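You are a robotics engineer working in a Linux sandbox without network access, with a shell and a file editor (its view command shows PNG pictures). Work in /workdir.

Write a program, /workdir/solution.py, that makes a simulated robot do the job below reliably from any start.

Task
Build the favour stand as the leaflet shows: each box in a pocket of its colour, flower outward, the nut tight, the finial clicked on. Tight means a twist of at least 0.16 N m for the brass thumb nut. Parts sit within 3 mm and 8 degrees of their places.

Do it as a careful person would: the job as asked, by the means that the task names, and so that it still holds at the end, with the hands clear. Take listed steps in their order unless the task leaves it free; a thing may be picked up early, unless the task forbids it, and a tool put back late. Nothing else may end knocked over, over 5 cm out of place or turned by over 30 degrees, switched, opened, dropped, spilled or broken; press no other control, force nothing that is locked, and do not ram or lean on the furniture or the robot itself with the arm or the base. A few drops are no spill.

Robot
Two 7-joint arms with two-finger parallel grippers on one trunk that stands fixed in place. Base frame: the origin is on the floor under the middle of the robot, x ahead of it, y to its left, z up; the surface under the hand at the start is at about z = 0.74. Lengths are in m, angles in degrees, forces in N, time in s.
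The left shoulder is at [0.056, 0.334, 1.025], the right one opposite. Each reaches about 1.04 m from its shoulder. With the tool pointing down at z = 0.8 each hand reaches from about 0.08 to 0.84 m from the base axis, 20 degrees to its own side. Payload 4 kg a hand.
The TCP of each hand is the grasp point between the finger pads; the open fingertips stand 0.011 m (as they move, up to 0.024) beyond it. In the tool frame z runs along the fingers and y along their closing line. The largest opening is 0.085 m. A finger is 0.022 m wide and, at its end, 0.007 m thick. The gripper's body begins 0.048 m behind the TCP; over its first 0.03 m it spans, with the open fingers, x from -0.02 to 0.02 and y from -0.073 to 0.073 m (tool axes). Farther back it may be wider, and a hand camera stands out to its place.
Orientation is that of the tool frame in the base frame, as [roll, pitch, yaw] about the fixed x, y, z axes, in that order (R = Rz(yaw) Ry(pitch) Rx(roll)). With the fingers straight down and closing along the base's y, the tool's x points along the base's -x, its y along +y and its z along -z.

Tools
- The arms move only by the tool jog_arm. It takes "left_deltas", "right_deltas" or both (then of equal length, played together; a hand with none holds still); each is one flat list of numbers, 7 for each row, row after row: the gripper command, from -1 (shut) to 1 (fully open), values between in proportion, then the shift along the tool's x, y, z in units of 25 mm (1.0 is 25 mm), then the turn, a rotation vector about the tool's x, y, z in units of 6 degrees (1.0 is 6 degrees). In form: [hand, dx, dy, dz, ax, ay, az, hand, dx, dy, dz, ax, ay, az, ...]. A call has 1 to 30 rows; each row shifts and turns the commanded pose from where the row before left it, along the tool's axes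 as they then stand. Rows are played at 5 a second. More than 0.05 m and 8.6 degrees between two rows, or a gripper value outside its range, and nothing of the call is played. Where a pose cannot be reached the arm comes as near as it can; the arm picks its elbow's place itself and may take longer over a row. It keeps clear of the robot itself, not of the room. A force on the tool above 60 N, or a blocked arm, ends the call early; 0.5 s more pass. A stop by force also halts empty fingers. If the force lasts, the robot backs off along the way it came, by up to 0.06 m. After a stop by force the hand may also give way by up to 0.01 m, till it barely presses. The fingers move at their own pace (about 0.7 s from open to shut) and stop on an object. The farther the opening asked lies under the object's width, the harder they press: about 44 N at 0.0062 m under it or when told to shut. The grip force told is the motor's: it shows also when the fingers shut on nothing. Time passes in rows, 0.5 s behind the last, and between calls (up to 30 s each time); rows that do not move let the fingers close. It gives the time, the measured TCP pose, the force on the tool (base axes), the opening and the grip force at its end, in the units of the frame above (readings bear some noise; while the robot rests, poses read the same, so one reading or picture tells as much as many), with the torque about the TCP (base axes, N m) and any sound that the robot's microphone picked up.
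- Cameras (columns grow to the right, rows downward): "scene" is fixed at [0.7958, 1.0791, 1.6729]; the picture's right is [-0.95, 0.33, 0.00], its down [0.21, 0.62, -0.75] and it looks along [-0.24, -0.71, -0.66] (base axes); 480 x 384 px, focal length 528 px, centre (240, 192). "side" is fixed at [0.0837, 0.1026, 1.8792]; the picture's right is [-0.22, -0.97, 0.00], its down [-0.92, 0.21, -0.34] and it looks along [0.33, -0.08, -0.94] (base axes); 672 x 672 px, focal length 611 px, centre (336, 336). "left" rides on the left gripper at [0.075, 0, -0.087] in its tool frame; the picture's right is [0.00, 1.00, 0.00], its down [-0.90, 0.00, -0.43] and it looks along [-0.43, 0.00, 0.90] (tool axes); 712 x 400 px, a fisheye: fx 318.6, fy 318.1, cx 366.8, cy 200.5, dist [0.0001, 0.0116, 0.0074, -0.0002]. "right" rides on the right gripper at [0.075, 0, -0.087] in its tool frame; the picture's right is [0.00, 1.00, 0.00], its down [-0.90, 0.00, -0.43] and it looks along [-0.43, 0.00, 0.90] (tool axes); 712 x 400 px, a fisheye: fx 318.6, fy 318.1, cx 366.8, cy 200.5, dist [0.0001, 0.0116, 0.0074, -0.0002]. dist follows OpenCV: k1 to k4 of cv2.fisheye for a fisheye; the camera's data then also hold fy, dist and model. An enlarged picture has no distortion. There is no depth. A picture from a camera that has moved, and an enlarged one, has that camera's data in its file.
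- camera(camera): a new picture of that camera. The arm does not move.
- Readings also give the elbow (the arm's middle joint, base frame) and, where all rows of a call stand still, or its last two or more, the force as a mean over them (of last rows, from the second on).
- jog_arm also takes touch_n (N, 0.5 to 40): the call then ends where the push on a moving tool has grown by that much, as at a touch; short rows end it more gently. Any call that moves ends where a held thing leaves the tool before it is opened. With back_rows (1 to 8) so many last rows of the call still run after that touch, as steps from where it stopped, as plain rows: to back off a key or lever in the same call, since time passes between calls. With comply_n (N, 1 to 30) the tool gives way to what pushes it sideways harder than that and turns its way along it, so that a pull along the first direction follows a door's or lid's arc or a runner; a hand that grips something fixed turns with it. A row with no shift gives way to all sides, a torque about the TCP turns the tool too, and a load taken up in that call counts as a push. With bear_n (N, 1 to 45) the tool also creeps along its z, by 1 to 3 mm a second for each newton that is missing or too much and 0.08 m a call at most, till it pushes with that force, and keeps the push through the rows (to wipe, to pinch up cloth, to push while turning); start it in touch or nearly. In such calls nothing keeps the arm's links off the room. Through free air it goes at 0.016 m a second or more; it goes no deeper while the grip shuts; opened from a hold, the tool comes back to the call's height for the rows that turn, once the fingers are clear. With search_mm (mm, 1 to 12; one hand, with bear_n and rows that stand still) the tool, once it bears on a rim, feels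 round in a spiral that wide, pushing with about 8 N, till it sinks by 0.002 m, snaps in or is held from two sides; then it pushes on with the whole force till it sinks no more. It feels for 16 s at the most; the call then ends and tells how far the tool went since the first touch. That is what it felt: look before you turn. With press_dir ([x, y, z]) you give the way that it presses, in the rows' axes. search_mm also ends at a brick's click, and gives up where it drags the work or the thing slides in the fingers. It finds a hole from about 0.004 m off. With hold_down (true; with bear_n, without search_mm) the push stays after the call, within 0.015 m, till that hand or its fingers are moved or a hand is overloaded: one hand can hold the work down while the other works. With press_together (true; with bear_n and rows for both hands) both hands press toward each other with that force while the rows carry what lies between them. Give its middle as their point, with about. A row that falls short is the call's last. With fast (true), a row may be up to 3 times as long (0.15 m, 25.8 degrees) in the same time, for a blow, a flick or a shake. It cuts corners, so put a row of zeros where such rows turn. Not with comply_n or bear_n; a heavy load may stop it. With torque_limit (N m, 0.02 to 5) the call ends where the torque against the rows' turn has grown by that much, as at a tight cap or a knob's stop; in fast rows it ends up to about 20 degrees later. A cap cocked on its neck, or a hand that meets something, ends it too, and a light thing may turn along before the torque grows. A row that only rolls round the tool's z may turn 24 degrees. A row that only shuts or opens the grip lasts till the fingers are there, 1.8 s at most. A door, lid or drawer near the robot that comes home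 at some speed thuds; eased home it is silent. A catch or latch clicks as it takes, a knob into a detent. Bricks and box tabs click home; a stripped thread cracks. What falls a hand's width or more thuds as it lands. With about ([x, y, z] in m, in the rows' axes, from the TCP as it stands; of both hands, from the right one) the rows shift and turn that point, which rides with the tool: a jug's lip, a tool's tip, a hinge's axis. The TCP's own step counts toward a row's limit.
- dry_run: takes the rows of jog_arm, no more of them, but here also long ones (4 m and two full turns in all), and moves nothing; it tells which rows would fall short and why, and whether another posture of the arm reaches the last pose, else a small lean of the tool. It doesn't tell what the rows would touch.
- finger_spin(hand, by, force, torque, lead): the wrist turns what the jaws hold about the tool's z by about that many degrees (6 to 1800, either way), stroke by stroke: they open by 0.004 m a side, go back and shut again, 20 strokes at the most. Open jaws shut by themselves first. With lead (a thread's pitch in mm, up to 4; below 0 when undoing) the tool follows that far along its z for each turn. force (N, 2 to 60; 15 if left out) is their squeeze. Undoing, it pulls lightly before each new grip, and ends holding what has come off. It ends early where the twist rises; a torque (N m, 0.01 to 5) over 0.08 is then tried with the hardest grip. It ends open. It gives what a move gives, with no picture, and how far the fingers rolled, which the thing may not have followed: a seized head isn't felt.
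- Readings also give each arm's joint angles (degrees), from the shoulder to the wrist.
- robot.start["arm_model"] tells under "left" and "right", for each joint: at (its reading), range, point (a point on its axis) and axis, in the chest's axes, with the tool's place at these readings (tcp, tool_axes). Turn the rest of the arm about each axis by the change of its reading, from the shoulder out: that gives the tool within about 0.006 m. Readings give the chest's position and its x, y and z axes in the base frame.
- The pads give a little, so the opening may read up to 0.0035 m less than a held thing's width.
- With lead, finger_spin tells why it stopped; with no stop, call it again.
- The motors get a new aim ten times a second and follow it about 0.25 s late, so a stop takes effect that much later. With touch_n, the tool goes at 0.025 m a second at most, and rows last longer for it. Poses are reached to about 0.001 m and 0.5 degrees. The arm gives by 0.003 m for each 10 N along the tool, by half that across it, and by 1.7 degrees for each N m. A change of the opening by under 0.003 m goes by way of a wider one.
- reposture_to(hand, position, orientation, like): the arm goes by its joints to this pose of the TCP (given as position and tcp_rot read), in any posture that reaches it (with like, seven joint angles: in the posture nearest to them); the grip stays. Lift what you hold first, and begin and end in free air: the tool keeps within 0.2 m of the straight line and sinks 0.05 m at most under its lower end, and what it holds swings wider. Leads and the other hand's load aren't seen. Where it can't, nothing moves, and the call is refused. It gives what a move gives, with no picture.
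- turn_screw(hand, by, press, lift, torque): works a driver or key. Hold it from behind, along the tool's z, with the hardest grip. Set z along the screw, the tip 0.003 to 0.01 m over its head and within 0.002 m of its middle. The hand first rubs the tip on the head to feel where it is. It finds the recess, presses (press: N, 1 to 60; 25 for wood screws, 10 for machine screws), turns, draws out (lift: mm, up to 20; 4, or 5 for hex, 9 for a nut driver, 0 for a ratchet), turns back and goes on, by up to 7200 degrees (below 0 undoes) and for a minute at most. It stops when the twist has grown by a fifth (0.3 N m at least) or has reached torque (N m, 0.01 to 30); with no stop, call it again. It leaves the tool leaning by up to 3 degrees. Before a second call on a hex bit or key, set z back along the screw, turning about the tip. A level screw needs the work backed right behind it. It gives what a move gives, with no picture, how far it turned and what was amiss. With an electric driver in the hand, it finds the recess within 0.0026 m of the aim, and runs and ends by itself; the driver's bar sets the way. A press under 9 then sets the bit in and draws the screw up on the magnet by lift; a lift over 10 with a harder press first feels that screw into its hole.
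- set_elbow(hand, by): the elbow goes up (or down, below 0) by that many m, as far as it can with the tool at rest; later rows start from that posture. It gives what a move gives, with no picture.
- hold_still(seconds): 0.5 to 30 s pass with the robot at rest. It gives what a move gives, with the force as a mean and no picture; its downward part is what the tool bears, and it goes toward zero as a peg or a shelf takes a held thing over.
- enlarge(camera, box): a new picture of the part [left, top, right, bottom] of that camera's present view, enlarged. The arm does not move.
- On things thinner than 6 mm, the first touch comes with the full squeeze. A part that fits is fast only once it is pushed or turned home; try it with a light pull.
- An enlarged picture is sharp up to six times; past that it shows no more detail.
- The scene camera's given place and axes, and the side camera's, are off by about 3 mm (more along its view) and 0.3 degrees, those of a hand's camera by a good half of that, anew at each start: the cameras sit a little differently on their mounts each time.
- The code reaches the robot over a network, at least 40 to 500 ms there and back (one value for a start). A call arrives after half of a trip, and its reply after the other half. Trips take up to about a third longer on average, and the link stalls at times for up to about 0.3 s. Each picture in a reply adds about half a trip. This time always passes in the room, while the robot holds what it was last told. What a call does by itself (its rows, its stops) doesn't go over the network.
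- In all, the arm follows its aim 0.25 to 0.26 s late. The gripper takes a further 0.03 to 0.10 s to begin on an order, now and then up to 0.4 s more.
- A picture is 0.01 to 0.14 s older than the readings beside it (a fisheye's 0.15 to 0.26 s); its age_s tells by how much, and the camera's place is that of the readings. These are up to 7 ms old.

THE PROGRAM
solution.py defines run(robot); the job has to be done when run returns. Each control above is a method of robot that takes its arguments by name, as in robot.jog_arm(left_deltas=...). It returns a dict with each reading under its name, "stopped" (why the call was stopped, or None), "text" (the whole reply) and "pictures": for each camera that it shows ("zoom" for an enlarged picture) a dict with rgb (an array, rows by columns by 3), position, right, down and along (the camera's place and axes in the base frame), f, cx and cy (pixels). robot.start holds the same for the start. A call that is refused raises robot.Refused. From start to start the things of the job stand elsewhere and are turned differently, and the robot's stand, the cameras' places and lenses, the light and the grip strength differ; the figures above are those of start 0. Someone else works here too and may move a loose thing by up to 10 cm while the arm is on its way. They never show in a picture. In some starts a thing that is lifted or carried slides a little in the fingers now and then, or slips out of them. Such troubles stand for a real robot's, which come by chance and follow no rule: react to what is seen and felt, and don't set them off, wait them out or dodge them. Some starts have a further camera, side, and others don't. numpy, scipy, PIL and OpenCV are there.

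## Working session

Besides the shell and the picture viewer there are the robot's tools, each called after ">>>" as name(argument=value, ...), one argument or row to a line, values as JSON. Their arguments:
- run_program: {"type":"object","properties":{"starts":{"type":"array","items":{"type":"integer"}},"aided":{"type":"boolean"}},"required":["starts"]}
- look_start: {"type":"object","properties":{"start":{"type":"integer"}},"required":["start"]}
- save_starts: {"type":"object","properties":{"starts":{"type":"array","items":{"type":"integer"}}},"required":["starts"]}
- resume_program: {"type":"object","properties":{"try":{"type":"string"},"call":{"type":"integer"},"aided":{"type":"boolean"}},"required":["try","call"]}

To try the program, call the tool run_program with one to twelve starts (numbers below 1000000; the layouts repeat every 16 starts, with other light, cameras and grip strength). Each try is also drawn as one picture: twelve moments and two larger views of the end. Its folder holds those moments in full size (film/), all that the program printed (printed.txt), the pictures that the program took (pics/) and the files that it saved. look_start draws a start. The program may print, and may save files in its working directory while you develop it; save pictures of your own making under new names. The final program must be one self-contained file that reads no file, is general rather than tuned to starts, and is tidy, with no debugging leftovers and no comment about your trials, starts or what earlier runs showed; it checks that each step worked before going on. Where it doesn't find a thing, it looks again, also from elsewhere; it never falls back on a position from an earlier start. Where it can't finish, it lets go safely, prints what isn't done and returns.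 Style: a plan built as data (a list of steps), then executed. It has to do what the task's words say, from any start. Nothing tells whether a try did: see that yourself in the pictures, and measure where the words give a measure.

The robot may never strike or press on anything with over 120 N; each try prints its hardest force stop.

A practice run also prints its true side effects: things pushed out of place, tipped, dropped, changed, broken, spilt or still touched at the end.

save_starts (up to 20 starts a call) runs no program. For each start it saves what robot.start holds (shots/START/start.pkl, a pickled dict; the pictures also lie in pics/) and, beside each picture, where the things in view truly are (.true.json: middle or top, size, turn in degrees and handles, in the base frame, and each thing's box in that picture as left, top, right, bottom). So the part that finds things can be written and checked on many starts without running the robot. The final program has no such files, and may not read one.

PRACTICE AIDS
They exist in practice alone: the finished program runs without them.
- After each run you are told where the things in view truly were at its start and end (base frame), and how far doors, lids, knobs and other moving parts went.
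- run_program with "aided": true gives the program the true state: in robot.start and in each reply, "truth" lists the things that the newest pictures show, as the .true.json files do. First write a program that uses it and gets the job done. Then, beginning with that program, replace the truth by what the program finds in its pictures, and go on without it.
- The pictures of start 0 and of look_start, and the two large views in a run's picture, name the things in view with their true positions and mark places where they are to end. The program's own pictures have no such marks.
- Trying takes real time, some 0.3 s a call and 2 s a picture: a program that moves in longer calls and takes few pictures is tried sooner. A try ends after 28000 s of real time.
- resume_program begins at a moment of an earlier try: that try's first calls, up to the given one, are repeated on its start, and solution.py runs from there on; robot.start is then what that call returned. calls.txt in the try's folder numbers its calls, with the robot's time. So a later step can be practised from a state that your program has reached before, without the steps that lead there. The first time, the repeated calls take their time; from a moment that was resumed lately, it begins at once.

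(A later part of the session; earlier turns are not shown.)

>>> run_program(
  starts=[5001,5002,5003,5004,5005,5006,5007,5008,5009,5014],
)

```text
start 5001: the program ran to its end; ended at 919 s after 388 calls; force stops 0; side effects: none; picture: runs/048_start5001/film.png
truly, at the start (base frame, m): favour stand base middle [0.415, -0.01, 0.838], turned -90.0 degrees; upper tier middle [0.536, -0.271, 0.761], turned -30.0 degrees; long pillar middle [0.547, -0.491, 0.777], turned -77.0 degrees; short collar middle [0.211, -0.395, 0.76], turned 120.0 degrees; small blue favour box middle [0.553, 0.397, 0.771], turned 55.0 degrees; small mint favour box middle [0.622, 0.082, 0.763], turned 157.0 degrees; small blue favour box middle [0.497, 0.251, 0.771], turned 38.0 degrees; small mint favour box middle [0.41, 0.451, 0.768], turned -54.0 degrees; small blue favour box middle [0.652, 0.155, 0.763], turned 137.0 degrees; small mint favour box middle [0.239, 0.454, 0.767], turned -62.0 degrees; small blue favour box middle [0.603, 0.001, 0.763], turned 92.0 degrees; small mint favour box middle [0.222, 0.216, 0.769], turned 130.0 degrees; small pink favour box middle [0.475, 0.185, 0.771], turned -80.0 degrees; small pink favour box middle [0.215, -0.149, 0.768], turned 38.0 degrees; small pink favour box middle [0.343, -0.182, 0.771], turned -178.0 degrees; small pink favour box middle [0.206, -0.227, 0.763], turned -90.0 degrees
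truly, at the end (base frame, m): favour stand base middle [0.415, -0.01, 0.838], turned -90.0 degrees; upper tier middle [0.415, -0.01, 0.85], turned 0.0 degrees; long pillar middle [0.415, -0.01, 0.799], turned -26.0 degrees; short collar middle [0.415, -0.01, 0.883], turned -108.0 degrees; small blue favour box middle [0.415, -0.114, 0.785], turned 0.0 degrees; small mint favour box middle [0.343, 0.063, 0.785], turned -135.0 degrees; small blue favour box middle [0.311, -0.009, 0.785], turned -90.0 degrees; small mint favour box middle [0.488, -0.082, 0.785], turned 45.0 degrees; small blue favour box middle [0.517, -0.011, 0.785], turned 90.0 degrees; small mint favour box middle [0.487, 0.063, 0.785], turned 135.0 degrees; small blue favour box middle [0.415, 0.093, 0.785], turned 180.0 degrees; small mint favour box middle [0.342, -0.083, 0.785], turned -45.0 degrees; small pink favour box middle [0.415, 0.046, 0.866], turned -180.0 degrees; small pink favour box middle [0.415, -0.066, 0.866], turned 0.0 degrees; small pink favour box middle [0.471, -0.009, 0.866], turned 90.0 degrees; small pink favour box middle [0.36, -0.01, 0.866], turned -90.0 degrees
The nut holds a twist of 0.39 N m.
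The favour stand is built.

start 5002: the program ran to its end; ended at 1443 s after 875 calls; force stops 0; side effects: none; picture: runs/048_start5002/film.png
truly, at the start (base frame, m): favour stand base middle [0.465, -0.11, 0.838], turned -90.0 degrees; upper tier middle [0.585, -0.38, 0.761], turned 145.0 degrees; long pillar middle [0.529, -0.598, 0.756], turned -173.0 degrees; short collar middle [0.302, -0.564, 0.764], turned -180.0 degrees; small blue favour box middle [0.516, 0.291, 0.771], turned 81.0 degrees; small mint favour box middle [0.319, 0.278, 0.771], turned -121.0 degrees; small blue favour box middle [0.617, 0.127, 0.768], turned 92.0 degrees; small mint favour box middle [0.276, -0.112, 0.769], turned -27.0 degrees; small blue favour box middle [0.416, 0.347, 0.768], turned -52.0 degrees; small mint favour box middle [0.588, 0.313, 0.771], turned 18.0 degrees; small blue favour box middle [0.448, 0.152, 0.771], turned 41.0 degrees; small mint favour box middle [0.262, 0.16, 0.767], turned -66.0 degrees; small pink favour box middle [0.274, 0.083, 0.769], turned -110.0 degrees; small pink favour box middle [0.359, -0.316, 0.771], turned -71.0 degrees; small pink favour box middle [0.586, -0.613, 0.763], turned -169.0 degrees; small pink favour box middle [0.267, -0.386, 0.768], turned -61.0 degrees
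truly, at the end (base frame, m): favour stand base middle [0.465, -0.11, 0.838], turned -91.0 degrees; upper tier middle [0.465, -0.11, 0.85], turned 178.0 degrees; long pillar middle [0.465, -0.11, 0.799], turned 167.0 degrees; short collar middle [0.465, -0.109, 0.883], turned -88.0 degrees; small blue favour box middle [0.464, -0.213, 0.785], turned -1.0 degrees; small mint favour box middle [0.539, -0.038, 0.785], turned 134.0 degrees; small blue favour box middle [0.468, -0.007, 0.785], turned 179.0 degrees; small mint favour box middle [0.393, -0.035, 0.785], turned -136.0 degrees; small blue favour box middle [0.362, -0.107, 0.785], turned -91.0 degrees; small mint favour box middle [0.537, -0.183, 0.785], turned 44.0 degrees; small blue favour box middle [0.569, -0.111, 0.785], turned 89.0 degrees; small mint favour box middle [0.392, -0.181, 0.785], turned -46.0 degrees; small pink favour box middle [0.521, -0.111, 0.866], turned 89.0 degrees; small pink favour box middle [0.463, -0.166, 0.866], turned -2.0 degrees; small pink favour box middle [0.409, -0.109, 0.866], turned -92.0 degrees; small pink favour box middle [0.466, -0.054, 0.866], turned 178.0 degrees
The nut holds a twist of 0.26 N m.
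The favour stand is built.

start 5003: the program ran to its end; ended at 1020 s after 439 calls; force stops 0; side effects: none; picture: runs/048_start5003/film.png
truly, at the start (base frame, m): favour stand base middle [0.587, -0.158, 0.838], turned -10.0 degrees; upper tier middle [0.56, -0.43, 0.761], turned -90.0 degrees; long pillar middle [0.729, -0.558, 0.777], turned -64.0 degrees; short collar middle [0.305, -0.517, 0.76], turned 38.0 degrees; small blue favour box middle [0.65, 0.174, 0.771], turned 111.0 degrees; small mint favour box middle [0.636, 0.295, 0.768], turned 148.0 degrees; small blue favour box middle [0.342, -0.079, 0.771], turned 113.0 degrees; small mint favour box middle [0.38, 0.123, 0.771], turned -148.0 degrees; small blue favour box middle [0.376, 0.301, 0.768], turned -138.0 degrees; small mint favour box middle [0.339, 0.191, 0.771], turned -63.0 degrees; small blue favour box middle [0.52, 0.065, 0.771], turned 175.0 degrees; small mint favour box middle [0.454, 0.347, 0.763], turned -40.0 degrees; small pink favour box middle [0.525, 0.138, 0.771], turned 5.0 degrees; small pink favour box middle [0.733, -0.346, 0.763], turned 175.0 degrees; small pink favour box middle [0.525, -0.619, 0.768], turned -105.0 degrees; small pink favour box middle [0.38, -0.399, 0.771], turned 26.0 degrees
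truly, at the end (base frame, m): favour stand base middle [0.587, -0.158, 0.838], turned -10.0 degrees; upper tier middle [0.587, -0.158, 0.85], turned -10.0 degrees; long pillar middle [0.587, -0.158, 0.799], turned -28.0 degrees; short collar middle [0.587, -0.158, 0.883], turned 160.0 degrees; small blue favour box middle [0.605, -0.056, 0.785], turned 170.0 degrees; small mint favour box middle [0.504, -0.217, 0.785], turned -55.0 degrees; small blue favour box middle [0.569, -0.259, 0.785], turned -10.0 degrees; small mint favour box middle [0.671, -0.099, 0.785], turned 125.0 degrees; small blue favour box middle [0.689, -0.176, 0.785], turned 80.0 degrees; small mint favour box middle [0.528, -0.074, 0.785], turned -145.0 degrees; small blue favour box middle [0.486, -0.14, 0.785], turned -100.0 degrees; small mint favour box middle [0.646, -0.242, 0.785], turned 35.0 degrees; small pink favour box middle [0.642, -0.168, 0.866], turned 80.0 degrees; small pink favour box middle [0.597, -0.103, 0.866], turned 170.0 degrees; small pink favour box middle [0.532, -0.148, 0.866], turned -100.0 degrees; small pink favour box middle [0.578, -0.214, 0.866], turned -10.0 degrees
Looking again: the blue box is not where it was.
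The nut holds a twist of 0.42 N m.
The favour stand is built.

start 5004: the program ran to its end; ended at 1025 s after 441 calls; force stops 0; side effects: none; picture: runs/048_start5004/film.png
truly, at the start (base frame, m): favour stand base middle [0.415, -0.06, 0.838], turned -90.0 degrees; upper tier middle [0.46, -0.33, 0.761], turned -90.0 degrees; long pillar middle [0.666, -0.394, 0.777], turned -176.0 degrees; short collar middle [0.402, -0.598, 0.76], turned -49.0 degrees; small blue favour box middle [0.4, 0.257, 0.771], turned -37.0 degrees; small mint favour box middle [0.594, -0.016, 0.763], turned 24.0 degrees; small blue favour box middle [0.283, 0.45, 0.763], turned -80.0 degrees; small mint favour box middle [0.458, 0.388, 0.77], turned -43.0 degrees; small blue favour box middle [0.24, 0.048, 0.771], turned 57.0 degrees; small mint favour box middle [0.64, 0.077, 0.763], turned 124.0 degrees; small blue favour box middle [0.254, 0.337, 0.771], turned 92.0 degrees; small mint favour box middle [0.544, 0.285, 0.771], turned -100.0 degrees; small pink favour box middle [0.217, 0.244, 0.768], turned 45.0 degrees; small pink favour box middle [0.306, -0.383, 0.771], turned -163.0 degrees; small pink favour box middle [0.211, -0.496, 0.767], turned 173.0 degrees; small pink favour box middle [0.519, -0.515, 0.768], turned 144.0 degrees
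truly, at the end (base frame, m): favour stand base middle [0.415, -0.06, 0.838], turned -90.0 degrees; upper tier middle [0.415, -0.06, 0.85], turned -90.0 degrees; long pillar middle [0.415, -0.06, 0.799], turned -92.0 degrees; short collar middle [0.416, -0.06, 0.883], turned 126.0 degrees; small blue favour box middle [0.414, -0.162, 0.785], turned 0.0 degrees; small mint favour box middle [0.488, 0.013, 0.785], turned 135.0 degrees; small blue favour box middle [0.313, -0.061, 0.785], turned -90.0 degrees; small mint favour box middle [0.488, -0.132, 0.785], turned 45.0 degrees; small blue favour box middle [0.518, -0.06, 0.785], turned 90.0 degrees; small mint favour box middle [0.342, -0.133, 0.785], turned -45.0 degrees; small blue favour box middle [0.416, 0.044, 0.785], turned -180.0 degrees; small mint favour box middle [0.343, 0.014, 0.785], turned -135.0 degrees; small pink favour box middle [0.471, -0.06, 0.866], turned 90.0 degrees; small pink favour box middle [0.414, -0.116, 0.866], turned 0.0 degrees; small pink favour box middle [0.36, -0.059, 0.866], turned -90.0 degrees; small pink favour box middle [0.416, -0.004, 0.866], turned 179.0 degrees
Looking again: the blue box is not where it was.
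The nut holds a twist of 0.39 N m.
The favour stand is built.

start 5005: the program ran to its end; ended at 929 s after 393 calls; force stops 0; side effects: none; picture: runs/048_start5005/film.png
truly, at the start (base frame, m): favour stand base middle [0.515, 0.09, 0.838], turned -90.0 degrees; upper tier middle [0.622, -0.174, 0.761], turned -116.0 degrees; long pillar middle [0.514, -0.4, 0.755], turned 1.0 degrees; short collar middle [0.474, -0.228, 0.768], turned 53.0 degrees; small blue favour box middle [0.484, 0.407, 0.771], turned -63.0 degrees; small mint favour box middle [0.766, 0.41, 0.763], turned -142.0 degrees; small blue favour box middle [0.719, 0.251, 0.763], turned 71.0 degrees; small mint favour box middle [0.336, 0.41, 0.771], turned 92.0 degrees; small blue favour box middle [0.543, 0.478, 0.771], turned 0.0 degrees; small mint favour box middle [0.496, 0.324, 0.771], turned 107.0 degrees; small blue favour box middle [0.581, 0.384, 0.771], turned 97.0 degrees; small mint favour box middle [0.413, 0.261, 0.771], turned -170.0 degrees; small pink favour box middle [0.605, 0.279, 0.771], turned 126.0 degrees; small pink favour box middle [0.32, -0.297, 0.768], turned 108.0 degrees; small pink favour box middle [0.321, -0.161, 0.768], turned 165.0 degrees; small pink favour box middle [0.387, -0.32, 0.771], turned -96.0 degrees
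truly, at the end (base frame, m): favour stand base middle [0.515, 0.09, 0.838], turned -90.0 degrees; upper tier middle [0.515, 0.091, 0.85], turned -90.0 degrees; long pillar middle [0.515, 0.089, 0.799], turned 106.0 degrees; short collar middle [0.515, 0.09, 0.883], turned 25.0 degrees; small blue favour box middle [0.516, 0.193, 0.785], turned 180.0 degrees; small mint favour box middle [0.588, 0.163, 0.785], turned 135.0 degrees; small blue favour box middle [0.515, -0.014, 0.785], turned 0.0 degrees; small mint favour box middle [0.443, 0.018, 0.785], turned -45.0 degrees; small blue favour box middle [0.618, 0.09, 0.785], turned 90.0 degrees; small mint favour box middle [0.589, 0.017, 0.785], turned 45.0 degrees; small blue favour box middle [0.413, 0.09, 0.785], turned -90.0 degrees; small mint favour box middle [0.444, 0.163, 0.785], turned -135.0 degrees; small pink favour box middle [0.46, 0.09, 0.866], turned -90.0 degrees; small pink favour box middle [0.515, 0.035, 0.866], turned 0.0 degrees; small pink favour box middle [0.571, 0.089, 0.866], turned 90.0 degrees; small pink favour box middle [0.515, 0.146, 0.866], turned -180.0 degrees
The nut holds a twist of 0.38 N m.
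The favour stand is built.

start 5006: the program ran to its end; ended at 1363 s after 562 calls; force stops 0; side effects: none; picture: runs/048_start5006/film.png
truly, at the start (base frame, m): favour stand base middle [0.465, -0.11, 0.838], turned -90.0 degrees; upper tier middle [0.614, -0.42, 0.76], turned 13.0 degrees; long pillar middle [0.376, -0.468, 0.785], turned 117.0 degrees; short collar middle [0.692, -0.19, 0.76], turned -78.0 degrees; small blue favour box middle [0.647, -0.082, 0.763], turned -75.0 degrees; small mint favour box middle [0.433, 0.114, 0.771], turned -162.0 degrees; small blue favour box middle [0.547, 0.343, 0.769], turned 174.0 degrees; small mint favour box middle [0.694, 0.24, 0.763], turned 158.0 degrees; small blue favour box middle [0.328, 0.07, 0.771], turned 5.0 degrees; small mint favour box middle [0.273, 0.322, 0.769], turned -173.0 degrees; small blue favour box middle [0.628, 0.316, 0.767], turned 8.0 degrees; small mint favour box middle [0.573, 0.101, 0.771], turned -95.0 degrees; small pink favour box middle [0.717, 0.001, 0.763], turned -169.0 degrees; small pink favour box middle [0.455, -0.574, 0.767], turned -12.0 degrees; small pink favour box middle [0.26, -0.301, 0.763], turned -89.0 degrees; small pink favour box middle [0.566, -0.575, 0.767], turned 28.0 degrees
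truly, at the end (base frame, m): favour stand base middle [0.465, -0.11, 0.838], turned -90.0 degrees; upper tier middle [0.465, -0.11, 0.85], turned 89.0 degrees; long pillar middle [0.464, -0.11, 0.799], turned -140.0 degrees; short collar middle [0.465, -0.11, 0.883], turned -52.0 degrees; small blue favour box middle [0.361, -0.11, 0.785], turned -90.0 degrees; small mint favour box middle [0.537, -0.182, 0.785], turned 45.0 degrees; small blue favour box middle [0.466, -0.007, 0.785], turned 179.0 degrees; small mint favour box middle [0.392, -0.038, 0.785], turned -135.0 degrees; small blue favour box middle [0.568, -0.11, 0.785], turned 89.0 degrees; small mint favour box middle [0.393, -0.181, 0.785], turned -45.0 degrees; small blue favour box middle [0.466, -0.213, 0.785], turned 0.0 degrees; small mint favour box middle [0.539, -0.038, 0.785], turned 135.0 degrees; small pink favour box middle [0.409, -0.108, 0.866], turned -91.0 degrees; small pink favour box middle [0.465, -0.165, 0.866], turned -1.0 degrees; small pink favour box middle [0.521, -0.11, 0.866], turned 89.0 degrees; small pink favour box middle [0.465, -0.053, 0.866], turned 180.0 degrees
Looking again: the blue box is not where it was.
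The nut holds a twist of 0.27 N m.
Looking again: the pink box has left the fingers.
The favour stand is built.

start 5007: the program ran to its end; ended at 1689 s after 1011 calls; force stops 0; side effects: none; picture: runs/048_start5007/film.png
truly, at the start (base frame, m): favour stand base middle [0.415, 0.04, 0.838], turned -90.0 degrees; upper tier middle [0.432, -0.203, 0.761], turned 87.0 degrees; long pillar middle [0.609, -0.342, 0.756], turned 87.0 degrees; short collar middle [0.338, -0.448, 0.76], turned -169.0 degrees; small blue favour box middle [0.282, 0.257, 0.771], turned 55.0 degrees; small mint favour box middle [0.413, 0.425, 0.771], turned 48.0 degrees; small blue favour box middle [0.48, 0.239, 0.771], turned -161.0 degrees; small mint favour box middle [0.503, 0.498, 0.767], turned -169.0 degrees; small blue favour box middle [0.58, 0.339, 0.767], turned 128.0 degrees; small mint favour box middle [0.528, 0.441, 0.771], turned -177.0 degrees; small blue favour box middle [0.637, 0.204, 0.763], turned 65.0 degrees; small mint favour box middle [0.412, 0.535, 0.763], turned 139.0 degrees; small pink favour box middle [0.304, 0.407, 0.771], turned 133.0 degrees; small pink favour box middle [0.622, -0.15, 0.763], turned 152.0 degrees; small pink favour box middle [0.249, -0.251, 0.771], turned -7.0 degrees; small pink favour box middle [0.317, -0.376, 0.771], turned 83.0 degrees
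truly, at the end (base frame, m): favour stand base middle [0.415, 0.04, 0.838], turned -92.0 degrees; upper tier middle [0.415, 0.04, 0.85], turned 88.0 degrees; long pillar middle [0.416, 0.04, 0.799], turned -28.0 degrees; short collar middle [0.414, 0.04, 0.883], turned -39.0 degrees; small blue favour box middle [0.418, 0.143, 0.785], turned 179.0 degrees; small mint favour box middle [0.486, -0.035, 0.785], turned 43.0 degrees; small blue favour box middle [0.518, 0.036, 0.785], turned 88.0 degrees; small mint favour box middle [0.49, 0.11, 0.785], turned 133.0 degrees; small blue favour box middle [0.312, 0.043, 0.785], turned -92.0 degrees; small mint favour box middle [0.34, -0.032, 0.785], turned -47.0 degrees; small blue favour box middle [0.412, -0.063, 0.785], turned -2.0 degrees; small mint favour box middle [0.344, 0.115, 0.785], turned -137.0 degrees; small pink favour box middle [0.471, 0.038, 0.866], turned 87.0 degrees; small pink favour box middle [0.417, 0.096, 0.866], turned 178.0 degrees; small pink favour box middle [0.413, -0.015, 0.866], turned -2.0 degrees; small pink favour box middle [0.36, 0.043, 0.866], turned -92.0 degrees
Looking again: the mint box has left the fingers.
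The nut holds a twist of 0.26 N m.
The favour stand is built.

start 5008: the program ran to its end; ended at 868 s after 385 calls; force stops 0; side effects: none; picture: runs/048_start5008/film.png
truly, at the start (base frame, m): favour stand base middle [0.602, -0.021, 0.838], turned 88.0 degrees; upper tier middle [0.56, -0.28, 0.761], turned -90.0 degrees; long pillar middle [0.766, -0.37, 0.777], turned -177.0 degrees; short collar middle [0.354, -0.361, 0.768], turned -151.0 degrees; small blue favour box middle [0.501, 0.352, 0.771], turned 40.0 degrees; small mint favour box middle [0.326, 0.378, 0.769], turned 69.0 degrees; small blue favour box middle [0.496, 0.456, 0.767], turned 71.0 degrees; small mint favour box middle [0.496, 0.198, 0.771], turned 66.0 degrees; small blue favour box middle [0.346, 0.279, 0.771], turned -34.0 degrees; small mint favour box middle [0.426, 0.459, 0.767], turned -123.0 degrees; small blue favour box middle [0.745, 0.276, 0.763], turned -27.0 degrees; small mint favour box middle [0.621, 0.486, 0.763], turned -6.0 degrees; small pink favour box middle [0.337, 0.143, 0.771], turned 140.0 degrees; small pink favour box middle [0.419, 0.054, 0.771], turned 46.0 degrees; small pink favour box middle [0.312, -0.195, 0.767], turned -80.0 degrees; small pink favour box middle [0.584, -0.531, 0.763], turned -135.0 degrees
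truly, at the end (base frame, m): favour stand base middle [0.602, -0.021, 0.838], turned 88.0 degrees; upper tier middle [0.602, -0.021, 0.85], turned -92.0 degrees; long pillar middle [0.602, -0.021, 0.799], turned -147.0 degrees; short collar middle [0.602, -0.021, 0.883], turned 159.0 degrees; small blue favour box middle [0.704, -0.024, 0.785], turned 88.0 degrees; small mint favour box middle [0.532, 0.054, 0.785], turned -137.0 degrees; small blue favour box middle [0.599, -0.123, 0.785], turned -2.0 degrees; small mint favour box middle [0.671, -0.097, 0.785], turned 43.0 degrees; small blue favour box middle [0.5, -0.017, 0.785], turned -92.0 degrees; small mint favour box middle [0.679, 0.05, 0.785], turned 133.0 degrees; small blue favour box middle [0.607, 0.083, 0.785], turned 178.0 degrees; small mint favour box middle [0.528, -0.091, 0.785], turned -47.0 degrees; small pink favour box middle [0.546, -0.019, 0.866], turned -92.0 degrees; small pink favour box middle [0.601, -0.077, 0.866], turned -2.0 degrees; small pink favour box middle [0.657, -0.022, 0.866], turned 88.0 degrees; small pink favour box middle [0.604, 0.036, 0.866], turned 178.0 degrees
The nut holds a twist of 0.38 N m.
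The favour stand is built.

start 5009: the program ran to its end; ended at 1020 s after 429 calls; force stops 0; side effects: none; picture: runs/048_start5009/film.png
truly, at the start (base frame, m): favour stand base middle [0.415, -0.06, 0.838], turned -90.0 degrees; upper tier middle [0.56, -0.313, 0.761], turned -91.0 degrees; long pillar middle [0.495, -0.587, 0.777], turned 124.0 degrees; short collar middle [0.217, -0.457, 0.764], turned 98.0 degrees; small blue favour box middle [0.628, 0.208, 0.763], turned -88.0 degrees; small mint favour box middle [0.414, 0.192, 0.771], turned -26.0 degrees; small blue favour box middle [0.224, 0.345, 0.769], turned 32.0 degrees; small mint favour box middle [0.412, 0.251, 0.771], turned 10.0 degrees; small blue favour box middle [0.561, 0.284, 0.77], turned 138.0 degrees; small mint favour box middle [0.272, 0.204, 0.771], turned -44.0 degrees; small blue favour box middle [0.359, 0.319, 0.771], turned -159.0 degrees; small mint favour box middle [0.218, 0.087, 0.767], turned 87.0 degrees; small pink favour box middle [0.395, 0.419, 0.763], turned 49.0 degrees; small pink favour box middle [0.224, -0.358, 0.769], turned -7.0 degrees; small pink favour box middle [0.219, -0.122, 0.768], turned 121.0 degrees; small pink favour box middle [0.324, -0.282, 0.771], turned 30.0 degrees
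truly, at the end (base frame, m): favour stand base middle [0.415, -0.06, 0.838], turned -90.0 degrees; upper tier middle [0.415, -0.06, 0.85], turned 0.0 degrees; long pillar middle [0.415, -0.059, 0.799], turned -79.0 degrees; short collar middle [0.415, -0.059, 0.883], turned -95.0 degrees; small blue favour box middle [0.518, -0.06, 0.785], turned 90.0 degrees; small mint favour box middle [0.487, 0.013, 0.785], turned 135.0 degrees; small blue favour box middle [0.312, -0.061, 0.785], turned -90.0 degrees; small mint favour box middle [0.342, -0.132, 0.785], turned -45.0 degrees; small blue favour box middle [0.414, 0.043, 0.785], turned 180.0 degrees; small mint favour box middle [0.342, 0.012, 0.785], turned -135.0 degrees; small blue favour box middle [0.416, -0.163, 0.785], turned 0.0 degrees; small mint favour box middle [0.488, -0.133, 0.785], turned 45.0 degrees; small pink favour box middle [0.358, -0.06, 0.866], turned -90.0 degrees; small pink favour box middle [0.471, -0.059, 0.866], turned 90.0 degrees; small pink favour box middle [0.415, -0.004, 0.866], turned 180.0 degrees; small pink favour box middle [0.414, -0.115, 0.866], turned 0.0 degrees
The nut holds a twist of 0.44 N m.
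Looking again: the pink box did not go in.
Looking again: the left arm has no free way.
The favour stand is built.

start 5014: the program ran to its end; ended at 1039 s after 484 calls; force stops 0; side effects: none; picture: runs/048_start5014/film.png
truly, at the start (base frame, m): favour stand base middle [0.615, 0.04, 0.838], turned -90.0 degrees; upper tier middle [0.691, -0.232, 0.761], turned 70.0 degrees; long pillar middle [0.625, -0.447, 0.756], turned -6.0 degrees; short collar middle [0.512, -0.128, 0.768], turned -167.0 degrees; small blue favour box middle [0.83, 0.231, 0.763], turned -172.0 degrees; small mint favour box middle [0.461, 0.269, 0.771], turned -30.0 degrees; small blue favour box middle [0.446, 0.502, 0.767], turned -75.0 degrees; small mint favour box middle [0.54, 0.451, 0.771], turned -93.0 degrees; small blue favour box middle [0.6, 0.46, 0.771], turned 142.0 degrees; small mint favour box middle [0.765, 0.445, 0.769], turned 168.0 degrees; small blue favour box middle [0.676, 0.358, 0.771], turned -162.0 degrees; small mint favour box middle [0.754, 0.328, 0.771], turned 121.0 degrees; small pink favour box middle [0.423, 0.381, 0.769], turned -129.0 degrees; small pink favour box middle [0.415, -0.291, 0.768], turned -163.0 degrees; small pink favour box middle [0.535, -0.265, 0.771], turned -7.0 degrees; small pink favour box middle [0.414, -0.224, 0.767], turned -84.0 degrees
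truly, at the end (base frame, m): favour stand base middle [0.615, 0.04, 0.838], turned -90.0 degrees; upper tier middle [0.615, 0.04, 0.85], turned 90.0 degrees; long pillar middle [0.615, 0.039, 0.799], turned 95.0 degrees; short collar middle [0.615, 0.04, 0.883], turned -171.0 degrees; small blue favour box middle [0.616, 0.142, 0.785], turned 180.0 degrees; small mint favour box middle [0.543, -0.033, 0.785], turned -45.0 degrees; small blue favour box middle [0.511, 0.041, 0.785], turned -90.0 degrees; small mint favour box middle [0.688, 0.112, 0.785], turned 134.0 degrees; small blue favour box middle [0.718, 0.038, 0.785], turned 90.0 degrees; small mint favour box middle [0.543, 0.113, 0.785], turned -135.0 degrees; small blue favour box middle [0.615, -0.063, 0.785], turned 0.0 degrees; small mint favour box middle [0.687, -0.032, 0.785], turned 44.0 degrees; small pink favour box middle [0.671, 0.04, 0.866], turned 90.0 degrees; small pink favour box middle [0.559, 0.041, 0.866], turned -90.0 degrees; small pink favour box middle [0.615, 0.096, 0.866], turned -180.0 degrees; small pink favour box middle [0.614, -0.015, 0.866], turned 0.0 degrees
Looking again: the mint box is not where it was.
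The nut holds a twist of 0.28 N m.
The favour stand is built.
```

```bash
cd /workdir && dev/py dev/ends.py 048_start5001 048_start5002 048_start5003 048_start5004 048_start5005 && cp tmp/m.png tmp/m1.png && dev/py dev/ends.py 048_start5006 048_start5007 048_start5008 048_start5009 048_start5014 && cp tmp/m.png tmp/m2.png; ls runs/048_start5007; for s in 5002 5007 5006 5014 5001; do echo $s; awk '{print $0}' runs/048_start$s/calls.txt | grep -n finger_spin; done
```

```text
calls.txt
film
film.png
pics
printed.txt
solution.py
5002
260:260 611.6 s finger_spin
261:261 683.0 s finger_spin
262:262 735.8 s finger_spin
463:463 954.4 s finger_spin
616:616 1107.6 s finger_spin
5007
295:295 678.3 s finger_spin
296:296 750.9 s finger_spin
297:297 816.6 s finger_spin
513:513 1059.5 s finger_spin
651:651 1219.3 s finger_spin
819:819 1408.3 s finger_spin
5006
324:324 777.2 s finger_spin
325:325 849.3 s finger_spin
326:326 901.0 s finger_spin
5014
313:313 665.3 s finger_spin
314:314 736.9 s finger_spin
315:315 787.9 s finger_spin
5001
258:258 571.7 s finger_spin
259:259 631.4 s finger_spin
260:260 698.5 s finger_spin
```

View /workdir/tmp/m1.png

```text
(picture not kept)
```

View /workdir/tmp/m2.png

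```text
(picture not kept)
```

```bash
cd /workdir && cat src/40_arm.py
```

```text
# ---------------------------------------------------------------------------- the arms

UPPER_ARM, FOREARM, HAND = 0.4207, 0.3144, 0.3095
LIMB_RADIUS = 0.052
JOINT_SIGNS = {"left": np.array([-1, 1, 1, 1, 1, 1, 1]), "right": np.array([1, 1, -1, 1, -1, 1, -1])}
SWIVELS = np.arange(-45, 46, 15)  # of the elbow, about the line from the shoulder to the wrist


def ball_joint(rotations):
    """Both sets of z, y, z angles that give the rotations."""
    first = np.degrees(np.column_stack([np.arctan2(rotations[:, 1, 2], rotations[:, 0, 2]),
                                        np.arccos(rotations[:, 2, 2].clip(-1, 1)),
                                        np.arctan2(rotations[:, 2, 1], -rotations[:, 2, 0])]))
    return first, first * [1, -1, 1] + [180, 0, 180]


class Link:
    """The robot, with its latest readings."""

    def __init__(self, robot):
        self.robot, self.readings = robot, dict(robot.start)
        self.clicks = 0  # how many have been heard

    def call(self, control, **arguments):
        reply = getattr(self.robot, control)(**arguments)
        self.readings.update(reply)
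        self.clicks += "snap" in str(reply.get("heard"))
        return reply


class Arm:
    def __init__(self, link, name):
        self.link, self.name, self.side = link, name, 1 if name == "left" else -1
        start, model = link.readings, link.readings["arm_model"][name]
        chest = frame(start["chest position"], np.transpose(start["chest axes"]))
        self.zero, self.limits = np.array(model["at"]), np.array(model["range"])
        self.pivots, self.axes = apply(chest, model["point"]), unit(model["axis"] @ chest[:3, :3].T)
        self.tool = chest @ frame(model["tcp"], np.transpose(model["tool_axes"]))
        self.shoulder = np.append(self.pivots[0, :2], self.pivots[1, 2])
        self.opening = min(self.read("gripper_width"), OPEN)
        self.load, self.hold = None, None  # the thing in the hand, and its pose in the tool's frame
        self.aim = self.pose  # the commanded pose, from which rows start
        self.parked, self.home = False, []  # the posture in which it parks, once that is known
        self.shunned = []  # postures to which no way was found, since it last put a part in
        self.camera = Camera(start["pictures"][name], self.pose)
        self.first_view = self.view(start["pictures"][name])

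    # -- state

    def read(self, name):
        return self.link.readings[f"{self.name}_{name}"]

    @property
    def pose(self):
        rotation = Rotation.from_euler("xyz", self.read("tcp_rot"), degrees=True)
        return frame(self.read("position"), rotation.as_matrix())

    @property
    def joints(self):
        return np.array(self.read("joint angles"))

    @property
    def width(self):
        return round(min(self.read("gripper_width"), OPEN), 3)

    @property
    def gripping(self):
        return self.read("gripper_force") > 2.5

    @property
    def skin(self):
        """Points on the hand and its load, in the tool's frame."""
        load = [apply(self.hold, self.load.kind.skin)] if self.load else []
        return np.vstack([hand_skin(self.width)] + load)

    @property
    def solids(self):
        """The room that it takes up."""
        pose = self.pose
        bends = [self.shoulder, self.read("elbow"), apply(pose, (0, 0, -HAND)), apply(pose, (0, 0, -0.1))]
        ball = LIMB_RADIUS * unit(np.array([c for c in itertools.product((-1, 0, 1), repeat=3) if any(c)]))
        limbs = [Solid(np.vstack([a + ball, b + ball])) for a, b in zip(bends, bends[1:])]
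        return limbs + [Solid(apply(pose, self.skin))]

    # -- kinematics

    def forward(self, joints):
        """The tool's poses and the elbow's places for rows of joint angles."""
        chain = [np.eye(4)]
        for pivot, axis, change in zip(self.pivots, self.axes, (np.array(joints) - self.zero).T):
            step = np.tile(np.eye(4), (len(change), 1, 1))
            step[:, :3, :3] = Rotation.from_rotvec(np.outer(change, axis), degrees=True).as_matrix()
            step[:, :3, 3] = pivot - step[:, :3, :3] @ pivot
            chain.append(chain[-1] @ step)
        return chain[-1] @ self.tool, (chain[3] @ [*self.pivots[3], 1])[:, :3]

    def postures(self, pose):
        """Joint angles that about reach a pose, with their elbows and how awkward they are."""
        span = apply(pose, (0, 0, -HAND)) - self.shoulder
        length, along = norm(span), unit(span)
        if not 0.26 < length < 0.726:
            return None
        up = unit([0, 0, 1] - along[2] * along)
        ahead = (UPPER_ARM ** 2 + length ** 2 - FOREARM ** 2) / (2 * length)
        swivels = np.radians(SWIVELS)[:, None]
        out = np.cos(swivels) * up + np.sin(swivels) * np.cross(up, along) * self.side
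        elbows = ahead * along + np.sqrt(UPPER_ARM ** 2 - ahead ** 2) * out
        upper, lower = unit(elbows), unit(span - elbows)
        hinge = unit(np.cross(upper, lower))
        upper_axes, lower_axes = (np.stack([np.cross(hinge, limb), hinge, limb], axis=2)
                                  for limb in (upper, lower))
        bend = np.full((len(SWIVELS), 1), angle(upper[0], lower[0]))
        wrists = ball_joint(lower_axes.transpose(0, 2, 1) @ pose[:3, :3] * [-1, -1, 1])
        joints = np.vstack([np.hstack([shoulder, bend, wrist])
                            for shoulder in ball_joint(upper_axes) for wrist in wrists])
        joints = ((joints + 180) % 360 - 180) * JOINT_SIGNS[self.name]
        slack = np.minimum(joints - self.limits[:, 0], self.limits[:, 1] - joints)
        cost = (np.tile(SWIVELS, 4) / 20) ** 2 + 6 * ramp(length, 0.68, 0.726) ** 2
        cost += 8 * (ramp(-slack, -18, -4) ** 2).sum(1) + 10 * ramp(-abs(joints[:, 5]), -30, -10) ** 2
        cost += 3 * ramp(abs(joints[:, [2, 4]]), 80, 140).sum(1)
        cost[(slack.min(1) < 4) | (abs(joints[:, 5]) < 10) | (joints[:, 0] > 85)] = np.inf
        return joints, np.tile(elbows, (4, 1)) + self.shoulder, cost

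    def exact(self, joints, pose):
        """The joint angles next to the given ones that reach the pose exactly."""
        for _ in range(4):
            poses = self.forward(joints + np.vstack([np.zeros(7), np.eye(7) * 0.1]))[0]
            errors = np.array([[*(pose[:3, 3] - near[:3, 3]) * 200, *rotation_between(near, pose)]
                               for near in poses])
            slope = (errors[0] - errors[1:]) / 0.1
            joints = joints + slope @ np.linalg.solve(slope.T @ slope + 1e-3 * np.eye(6), errors[0])
        return joints.clip(self.limits[:, 0] + 1, self.limits[:, 1] - 1)

    def limbs(self, poses, elbows):
        """The middles of balls of LIMB_RADIUS that fill the arm."""
        wrists, palms = (np.broadcast_to(poses[..., :3, 3] - back * poses[..., :3, 2], elbows.shape)
                         for back in (HAND, 0.17))
        return np.concatenate([np.linspace(0.6 * self.shoulder + 0.4 * elbows, elbows, 6, axis=1),
                               np.linspace(elbows, wrists, 7, axis=1),
                               np.linspace(wrists, palms, 5, axis=1)], axis=1)

    # -- motion

    def act(self, control, aim=None, **arguments):
        """Runs a control that should end at the aim, and notices if the load has gone."""
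        self.parked = False
        reply = self.link.call(control, **arguments)
        arrived = aim is not None and not reply["stopped"] and norm((aim - self.pose)[:3, 3]) < 0.003
        self.aim = aim if arrived else self.pose
        if self.load:
            self.load.pose = self.pose @ self.hold
            if not self.gripping:
                name, self.load = self.load.kind.name, None
                raise Surprise(f"the {name} has left the fingers")
        return reply

    def jog(self, rows, **guard):
        """Plays rows of a shift and a turn in the tool's axes; gives the last reply."""
        command = float(np.clip(2 * self.opening / OPEN - 1, -1, 1))
        for first in range(0, len(rows), 30):
            aim, deltas = self.aim, []
            for row in np.array(rows[first:first + 30], float):
                aim = aim @ twist([*row[:3], *np.radians(row[3:])])
                deltas += [command, *(row / [0.025, 0.025, 0.025, 6, 6, 6]).tolist()]
            reply = self.act("jog_arm", None if "bear_n" in guard else aim,
                             **{f"{self.name}_deltas": deltas}, **guard)
            if reply["stopped"]:
                break
        return reply

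    def glide(self, pose, slow=0.0, **guard):
        """Moves in a straight line, over the last part of it slowly; gives the last reply."""
        start = self.aim
        move, spin = pose[:3, 3] - start[:3, 3], rotation_between(start, pose)
        length = max(norm(move), 1e-6)
        slow = min(slow, length)
        quick = int(np.ceil(max((length - slow) / 0.02, norm(spin) / 5 * (slow < length))))
        shares = np.append(np.linspace(0, 1 - slow / length, quick + 1),
                           np.linspace(1 - slow / length, 1, int(np.ceil(slow / 0.002)) + 1)[1:])
        rows = []
        for done, more in zip(shares, np.diff(shares)):
            axes = start[:3, :3] @ Rotation.from_rotvec(spin * done, degrees=True).as_matrix()
            rows.append([*(move @ axes) * more, *spin * more])
        return self.jog(rows + [np.zeros(6)], **guard)

    def feel_in(self, force):
        """Bears down with the load and feels round for the way in."""
        self.jog(np.zeros((4, 6)), bear_n=force, search_mm=3, press_dir=(-self.pose[2, :3]).tolist())

    def grip(self, opening):
        self.opening = opening
        self.jog(np.zeros((1, 6)))

    def torque(self):
        """The torque on the tool about the upright, as a mean."""
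        return np.mean([self.act("hold_still", self.aim, seconds=0.5)[f"{self.name}_ft_torque"][2]
                        for _ in range(3)])

    def try_twist(self, unloaded):
        """Grips the nut and turns it on, by one flat at most, till it is firm; gives the twist it has held.

        The nut may give slowly, so only a twist that lasts counts.
        """
        if self.joints[6] * JOINT_SIGNS[self.name][6] > 135:  # the wrist is near its stop
            self.jog([[0, 0, 0, 0, 0, -15]] * 2)
        self.grip(0)
        held = 0.0
        for _ in range(100):
            self.jog([[0, 0, 0, 0, 0, 0.3]])
            if self.read("ft_torque")[2] - unloaded > max(held, TIGHT):
                held = max(held, self.torque() - unloaded)
            if held >= FIRM:
                break
        return held

    def swing(self, joints, pose=None):
        """Goes straight in joint space, in as few parts as the robot accepts."""
        for _ in range(20):
            path = np.linspace(self.joints, joints, 9)
            poses = self.forward(path)[0]
            poses[-1] = poses[-1] if pose is None else pose
            for stop in range(8, 0, -1):
                places = poses[:stop + 1, :3, 3]
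                bulge = norm(places - np.linspace(places[0], places[-1], stop + 1), axis=1).max()
                sag = places[[0, -1], 2].min() - places[:, 2].min()
                if bulge < 0.12 and sag < 0.03 and self.reposture(poses[stop], path[stop]):
                    break
            else:
                stop = min(int(np.ceil(64 / max(abs(joints - self.joints).max(), 1))), 8)
                self.glide(poses[stop])
            if norm((self.pose - poses[stop])[:3, 3]) > 0.01:
                break
            if stop == 8:
                return
        raise Surprise(f"the {self.name} arm was stopped on its way")

    def reposture(self, pose, joints):
        """Gives False if the robot refuses the move."""
        orientation = Rotation.from_matrix(pose[:3, :3]).as_euler("xyz", degrees=True)
        try:
            return self.act("reposture_to", pose, hand=self.name, position=pose[:3, 3].tolist(),
                            orientation=orientation.tolist(), like=joints.tolist())
        except self.link.robot.Refused:
            return False

    # -- pictures

    def view(self, picture):
        return View(picture, self.camera, self.pose, [solid.at(self.pose) for solid in fingers(self.width)])

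    def look(self, centre=None, radius=None):
        """A new picture: the whole view, or enlarged round a point."""
        if centre is None:
            return self.view(self.link.call("camera", camera=self.name)["pictures"][self.name])
        wide = self.first_view
        seen_at_first = apply(wide.tool @ inv(self.pose), centre)
        half = min(radius / wide.pixel_size(seen_at_first), wide.size[1] / 2 - 1)
        middle = wide.project(seen_at_first).clip(half, wide.size - half)
        box = np.append(middle - half, middle + half).clip(0, np.tile(wide.size, 2)).tolist()
        return self.view(self.link.call("enlarge", camera=self.name, box=box)["pictures"]["zoom"])
```

```bash
cd /workdir && cat src/50_planning.py; grep -n -E "finger_spin" runs/048_start5009/calls.txt; awk 'NR>262' runs/048_start5009/calls.txt | awk '{printf "%s:%s:%s ", $1,$2,substr($4,1,4)}'; echo; ls runs/048_start5009/pics/*.png | wc -l; ls runs/048_start5009/pics/*.png | sort -V | tail -75 | xargs -n1 basename | tr '\n' ' '
```

```text
# ---------------------------------------------------------------------------- planning

BACK_OFF = shift(z=-0.06)  # along the tool, before a grasp and after letting go
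Reach = namedtuple("Reach", "cost pose joints")


def gaps(points, solids, within=0.04):
    """For sets of points (sets, points, 3): how far each set keeps from each solid, up to a limit."""
    middles = (points.min(1) + points.max(1)) / 2
    radii = norm(points - middles[:, None], axis=2).max(1)
    found = np.full((len(points), len(solids)), within)
    for index, solid in enumerate(solids):
        near = solid.distance(middles) < radii + within
        if near.any():
            found[near, index] = solid.distance(points[near]).min(1).clip(max=within)
    return found


def placed(poses, points):
    return points @ poses[:, :3, :3].transpose(0, 2, 1) + poses[:, None, :3, 3]


def crowding(room, least, ample):
    """The cost of having only so much room to each solid."""
    return np.where(room.min(1) < least, np.inf, 10 * (ramp(-room, -ample, -least) ** 2).sum(1))


def reach(arm, poses, opening, solids, near=None):
    """The best posture in which to arrive at the first pose and glide through the others."""
    options = [arm.postures(pose) for pose in poses]
    if not all(options):
        return None
    joints, elbows, costs = map(np.array, zip(*options))
    cost = np.where(abs(joints - joints[0]).max(axis=(0, 2)) < 50, costs.max(0), np.inf)
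    for shunned in arm.shunned if len(poses) > 1 else ():
        cost[abs(joints[0] - shunned).max(1) < 40] = np.inf
    if cost.min() == np.inf:
        return None
    cost += crowding(gaps(placed(np.array(poses), hand_skin(opening)), solids), 0.0015, 0.012).max()
    if cost.min() == np.inf:
        return None
    limbs = np.hstack([arm.limbs(pose, own[:len(SWIVELS)]) for pose, own in zip(poses, elbows)])
    cost += np.tile(crowding(gaps(limbs, solids, 0.12) - LIMB_RADIUS, 0.012, 0.06), 4)
    cost += abs(joints[0] - (arm.joints if near is None else near)).max(1) / 60
    best = cost.argmin()
    return Reach(cost[best], poses[0], joints[0, best]) if cost[best] < np.inf else None


def cheapest(options):
    return min(filter(None, options), key=lambda option: option.cost, default=None)


def detours(arm, goal):
    """Postures above the way from the present one to the goal."""
    anchors = np.linspace(arm.joints, goal, 3)
    yield from arm.home
    for anchor, pose in zip(anchors, arm.forward(anchors)[0]):
        homeward = unit((arm.shoulder - pose[:3, 3]) * [1, 1, 0])
        for rise, pull in itertools.product((0.05, 0.12, 0.2), (0, 0.07, 0.18)):
            above = frame(homeward * pull + [0, 0, rise]) @ pose
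            options = arm.postures(above)
            if options and options[2].min() < np.inf:
                joints, _, cost = options
                yield joints[np.argmin(cost + abs(joints - anchor).max(1) / 10)]


def route(arm, goal, solids):
    """Postures through which the arm gets to the goal with room to spare; the goal comes last."""
    skin, stops = arm.skin, [arm.joints, goal, *detours(arm, goal)]

    def room_along(path):
        poses, elbows = arm.forward(path)
        hand = gaps(placed(poses, skin), solids).min(1)
        limbs = gaps(arm.limbs(poses, elbows), solids, 0.1).min(1) - LIMB_RADIUS
        return poses[:, :3, 3], np.minimum(hand, limbs)

    ends, room_at_ends = room_along(stops[:2])

    @lru_cache(maxsize=None)
    def is_free(a, b, margin):
        sweep = abs(stops[a] - stops[b]) @ [1, 1, 0.7, 0.7, 0.4, 0.4, 0.15]
        places, room = room_along(np.linspace(stops[a], stops[b], int(sweep / 2) + 3))
        eased = room_at_ends - 0.4 * abs(room_at_ends) + 0.15 * norm(places[:, None] - ends, axis=2)
        return np.all(room >= np.minimum(margin, eased.min(1)))

    def seconds(way):
        return sum(1 + abs(stops[a] - stops[b]).max() / 20 for a, b in zip(way, way[1:]))

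    ways = sorted(((0, *between, 1) for count in range(3)
                   for between in itertools.permutations(range(2, len(stops)), count)), key=seconds)
    for margin, way in itertools.product((0.025, 0.01, 0.003), ways):
        legs = list(zip(way, way[1:]))
        if all(is_free(a, b, margin) for a, b in [legs[0], legs[-1], *legs[1:-1]]):
            return [stops[index] for index in way[1:]]
    arm.shunned.append(goal)
    raise Surprise(f"the {arm.name} arm has no free way")


# A pick turns the thing's frame by a symmetry, then grasps it with the fingers opened so far.
Pick = namedtuple("Pick", "cost arm thing symmetry grasp opening reach")
Place = namedtuple("Place", "cost target reach")


def plan_pick(arm, thing, grasp, solids):
    kind, options = thing.kind, []
    for flip, yaw in itertools.product(kind.flips, kind.turns):
        tool = thing.pose @ flip @ yaw @ grasp.pose
        if tool[2, 2] > -0.3:
            continue
        for spare, cost in ((0.016, 0), (0.008, 5)):
            opening = round(grasp.width + spare, 3)
            way = reach(arm, [tool @ BACK_OFF, tool, shift(z=0.06) @ tool], opening, solids)
            if way:
                options.append(Pick(way.cost + cost + grasp.cost, arm, thing, flip @ yaw, grasp, opening, way))
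                if way.cost < 5:
                    break
    return cheapest(options)


def plan_lay(arm, hold, width, target, solids):
    """A way to lay a held part on the board; the last bit of it is left to touch."""
    return plan_place(arm, hold, width, [shift(z=0.004) @ target], 0.055, solids)


def plan_place(arm, hold, width, targets, rise, solids):
    """The best of the targets on which to set down, from rise above it, a part held like this."""
    options = []
    for target in targets:
        tool = target @ inv(hold)
        if tool[2, 2] < -0.3:
            poses = [shift(z=rise) @ tool, tool, shift(z=rise / 2) @ tool, tool @ BACK_OFF]
            way = reach(arm, poses, round(width + 0.01, 3), solids)
            options.append(way and Place(way.cost, target, way))
    return cheapest(options)


257:257 588.0 s finger_spin
258:258 647.8 s finger_spin
259:259 708.0 s finger_spin
260:260 731.2 s finger_spin
263:733.9:jog_ 264:734.9:hold 265:736.0:hold 266:737.0:hold 267:737.8:jog_ 268:738.8:hold 269:739.9:hold 270:740.9:hold 271:741.7:jog_ 272:742.7:hold 273:743.8:hold 274:744.8:hold 275:745.8:jog_ 276:747.4:jog_ 277:747.4:enla 278:756.0:repo 279:758.8:repo 280:759.8:jog_ 281:759.8:came 282:760.9:jog_ 283:763.2:jog_ 284:764.7:jog_ 285:766.2:jog_ 286:772.1:repo 287:772.2:came 288:772.3:enla 289:773.9:jog_ 290:778.3:jog_ 291:779.3:jog_ 292:780.6:jog_ 293:780.7:came 294:786.3:repo 295:789.9:repo 296:792.7:repo 297:793.7:jog_ 298:793.7:came 299:794.8:jog_ 300:797.1:jog_ 301:798.1:jog_ 302:799.4:jog_ 303:803.0:repo 304:803.0:came 305:803.2:enla 306:804.2:jog_ 307:808.5:jog_ 308:809.4:jog_ 309:811.0:jog_ 310:811.0:came 311:814.4:repo 312:816.8:repo 313:817.9:jog_ 314:818.0:came 315:819.0:jog_ 316:821.4:jog_ 317:822.8:jog_ 318:824.2:jog_ 319:828.6:repo 320:830.0:repo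 321:830.1:came 322:830.2:enla 323:831.2:jog_ 324:835.4:jog_ 325:836.4:jog_ 326:837.9:jog_ 327:838.0:came 328:840.7:repo 329:843.0:repo 330:846.5:repo 331:849.5:repo 332:850.4:jog_ 333:850.5:came 334:851.8:jog_ 335:854.3:jog_ 336:855.2:jog_ 337:856.6:jog_ 338:860.8:repo 339:865.1:repo 340:866.9:jog_ 341:868.2:jog_ 342:875.4:repo 343:876.5:jog_ 344:876.6:came 345:878.7:repo 346:878.8:came 347:883.3:repo 348:883.4:came 349:886.4:repo 350:886.4:came 351:890.5:repo 352:890.6:came 353:894.3:repo 354:894.3:came 355:896.3:repo 356:897.5:jog_ 357:897.5:came 358:899.4:repo 359:899.5:came 360:902.4:repo 361:902.4:came 362:909.4:repo 363:911.1:repo 364:911.1:came 365:915.7:repo 366:915.8:came 367:918.4:repo 368:918.5:came 369:929.5:repo 370:930.7:jog_ 371:930.7:came 372:931.7:jog_ 373:934.1:jog_ 374:935.6:jog_ 375:937.1:jog_ 376:939.1:repo 377:940.8:repo 378:940.8:came 379:940.9:enla 380:942.6:jog_ 381:946.9:jog_ 382:947.9:jog_ 383:949.2:jog_ 384:949.3:came 385:953.8:repo 386:956.6:repo 387:957.6:jog_ 388:957.6:came 389:957.7:enla 390:959.0:jog_ 391:961.3:jog_ 392:962.5:jog_ 393:964.0:jog_ 394:966.3:repo 395:966.3:came 396:966.5:enla 397:967.8:jog_ 398:970.0:jog_ 399:972.1:jog_ 400:973.1:jog_ 401:974.4:jog_ 402:974.5:enla 403:978.0:repo 404:979.4:jog_ 405:979.4:came 406:981.5:repo 407:981.6:came 408:986.0:repo 409:986.1:came 410:989.1:repo 411:989.2:came 412:993.3:repo 413:993.3:came 414:997.0:repo 415:997.1:came 416:999.1:repo 417:999.1:came 418:1001.0:repo 419:1001.1:came 420:1004.0:repo 421:1004.0:came 422:1011.0:repo 423:1012.7:repo 424:1012.9:came 425:1017.5:repo 426:1017.5:came 427:1020.2:repo 428:1020.2:came 
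123
176_right.png 183_right.png 184_zoom.png 189_right.png 192_right.png 200_right.png 201_zoom.png 206_right.png 210_right.png 211_zoom.png 221_right.png 222_zoom.png 229_zoom.png 232_right.png 239_right.png 240_zoom.png 247_right.png 250_right.png 251_zoom.png 259_right.png 260_zoom.png 266_zoom.png 271_right.png 272_zoom.png 279_right.png 280_zoom.png 286_zoom.png 289_right.png 319_zoom.png 323_left.png 329_left.png 330_zoom.png 335_left.png 341_right.png 347_right.png 348_zoom.png 353_right.png 357_right.png 365_right.png 366_zoom.png 371_right.png 377_left.png 389_left.png 391_left.png 393_left.png 395_left.png 397_left.png 399_left.png 402_right.png 404_right.png 406_right.png 409_right.png 411_right.png 413_right.png 417_left.png 424_left.png 425_zoom.png 430_left.png 434_left.png 435_zoom.png 441_left.png 442_zoom.png 448_zoom.png 452_left.png 454_left.png 456_left.png 458_left.png 460_left.png 462_left.png 464_right.png 466_right.png 468_right.png 471_right.png 473_right.png 475_right.png 
```

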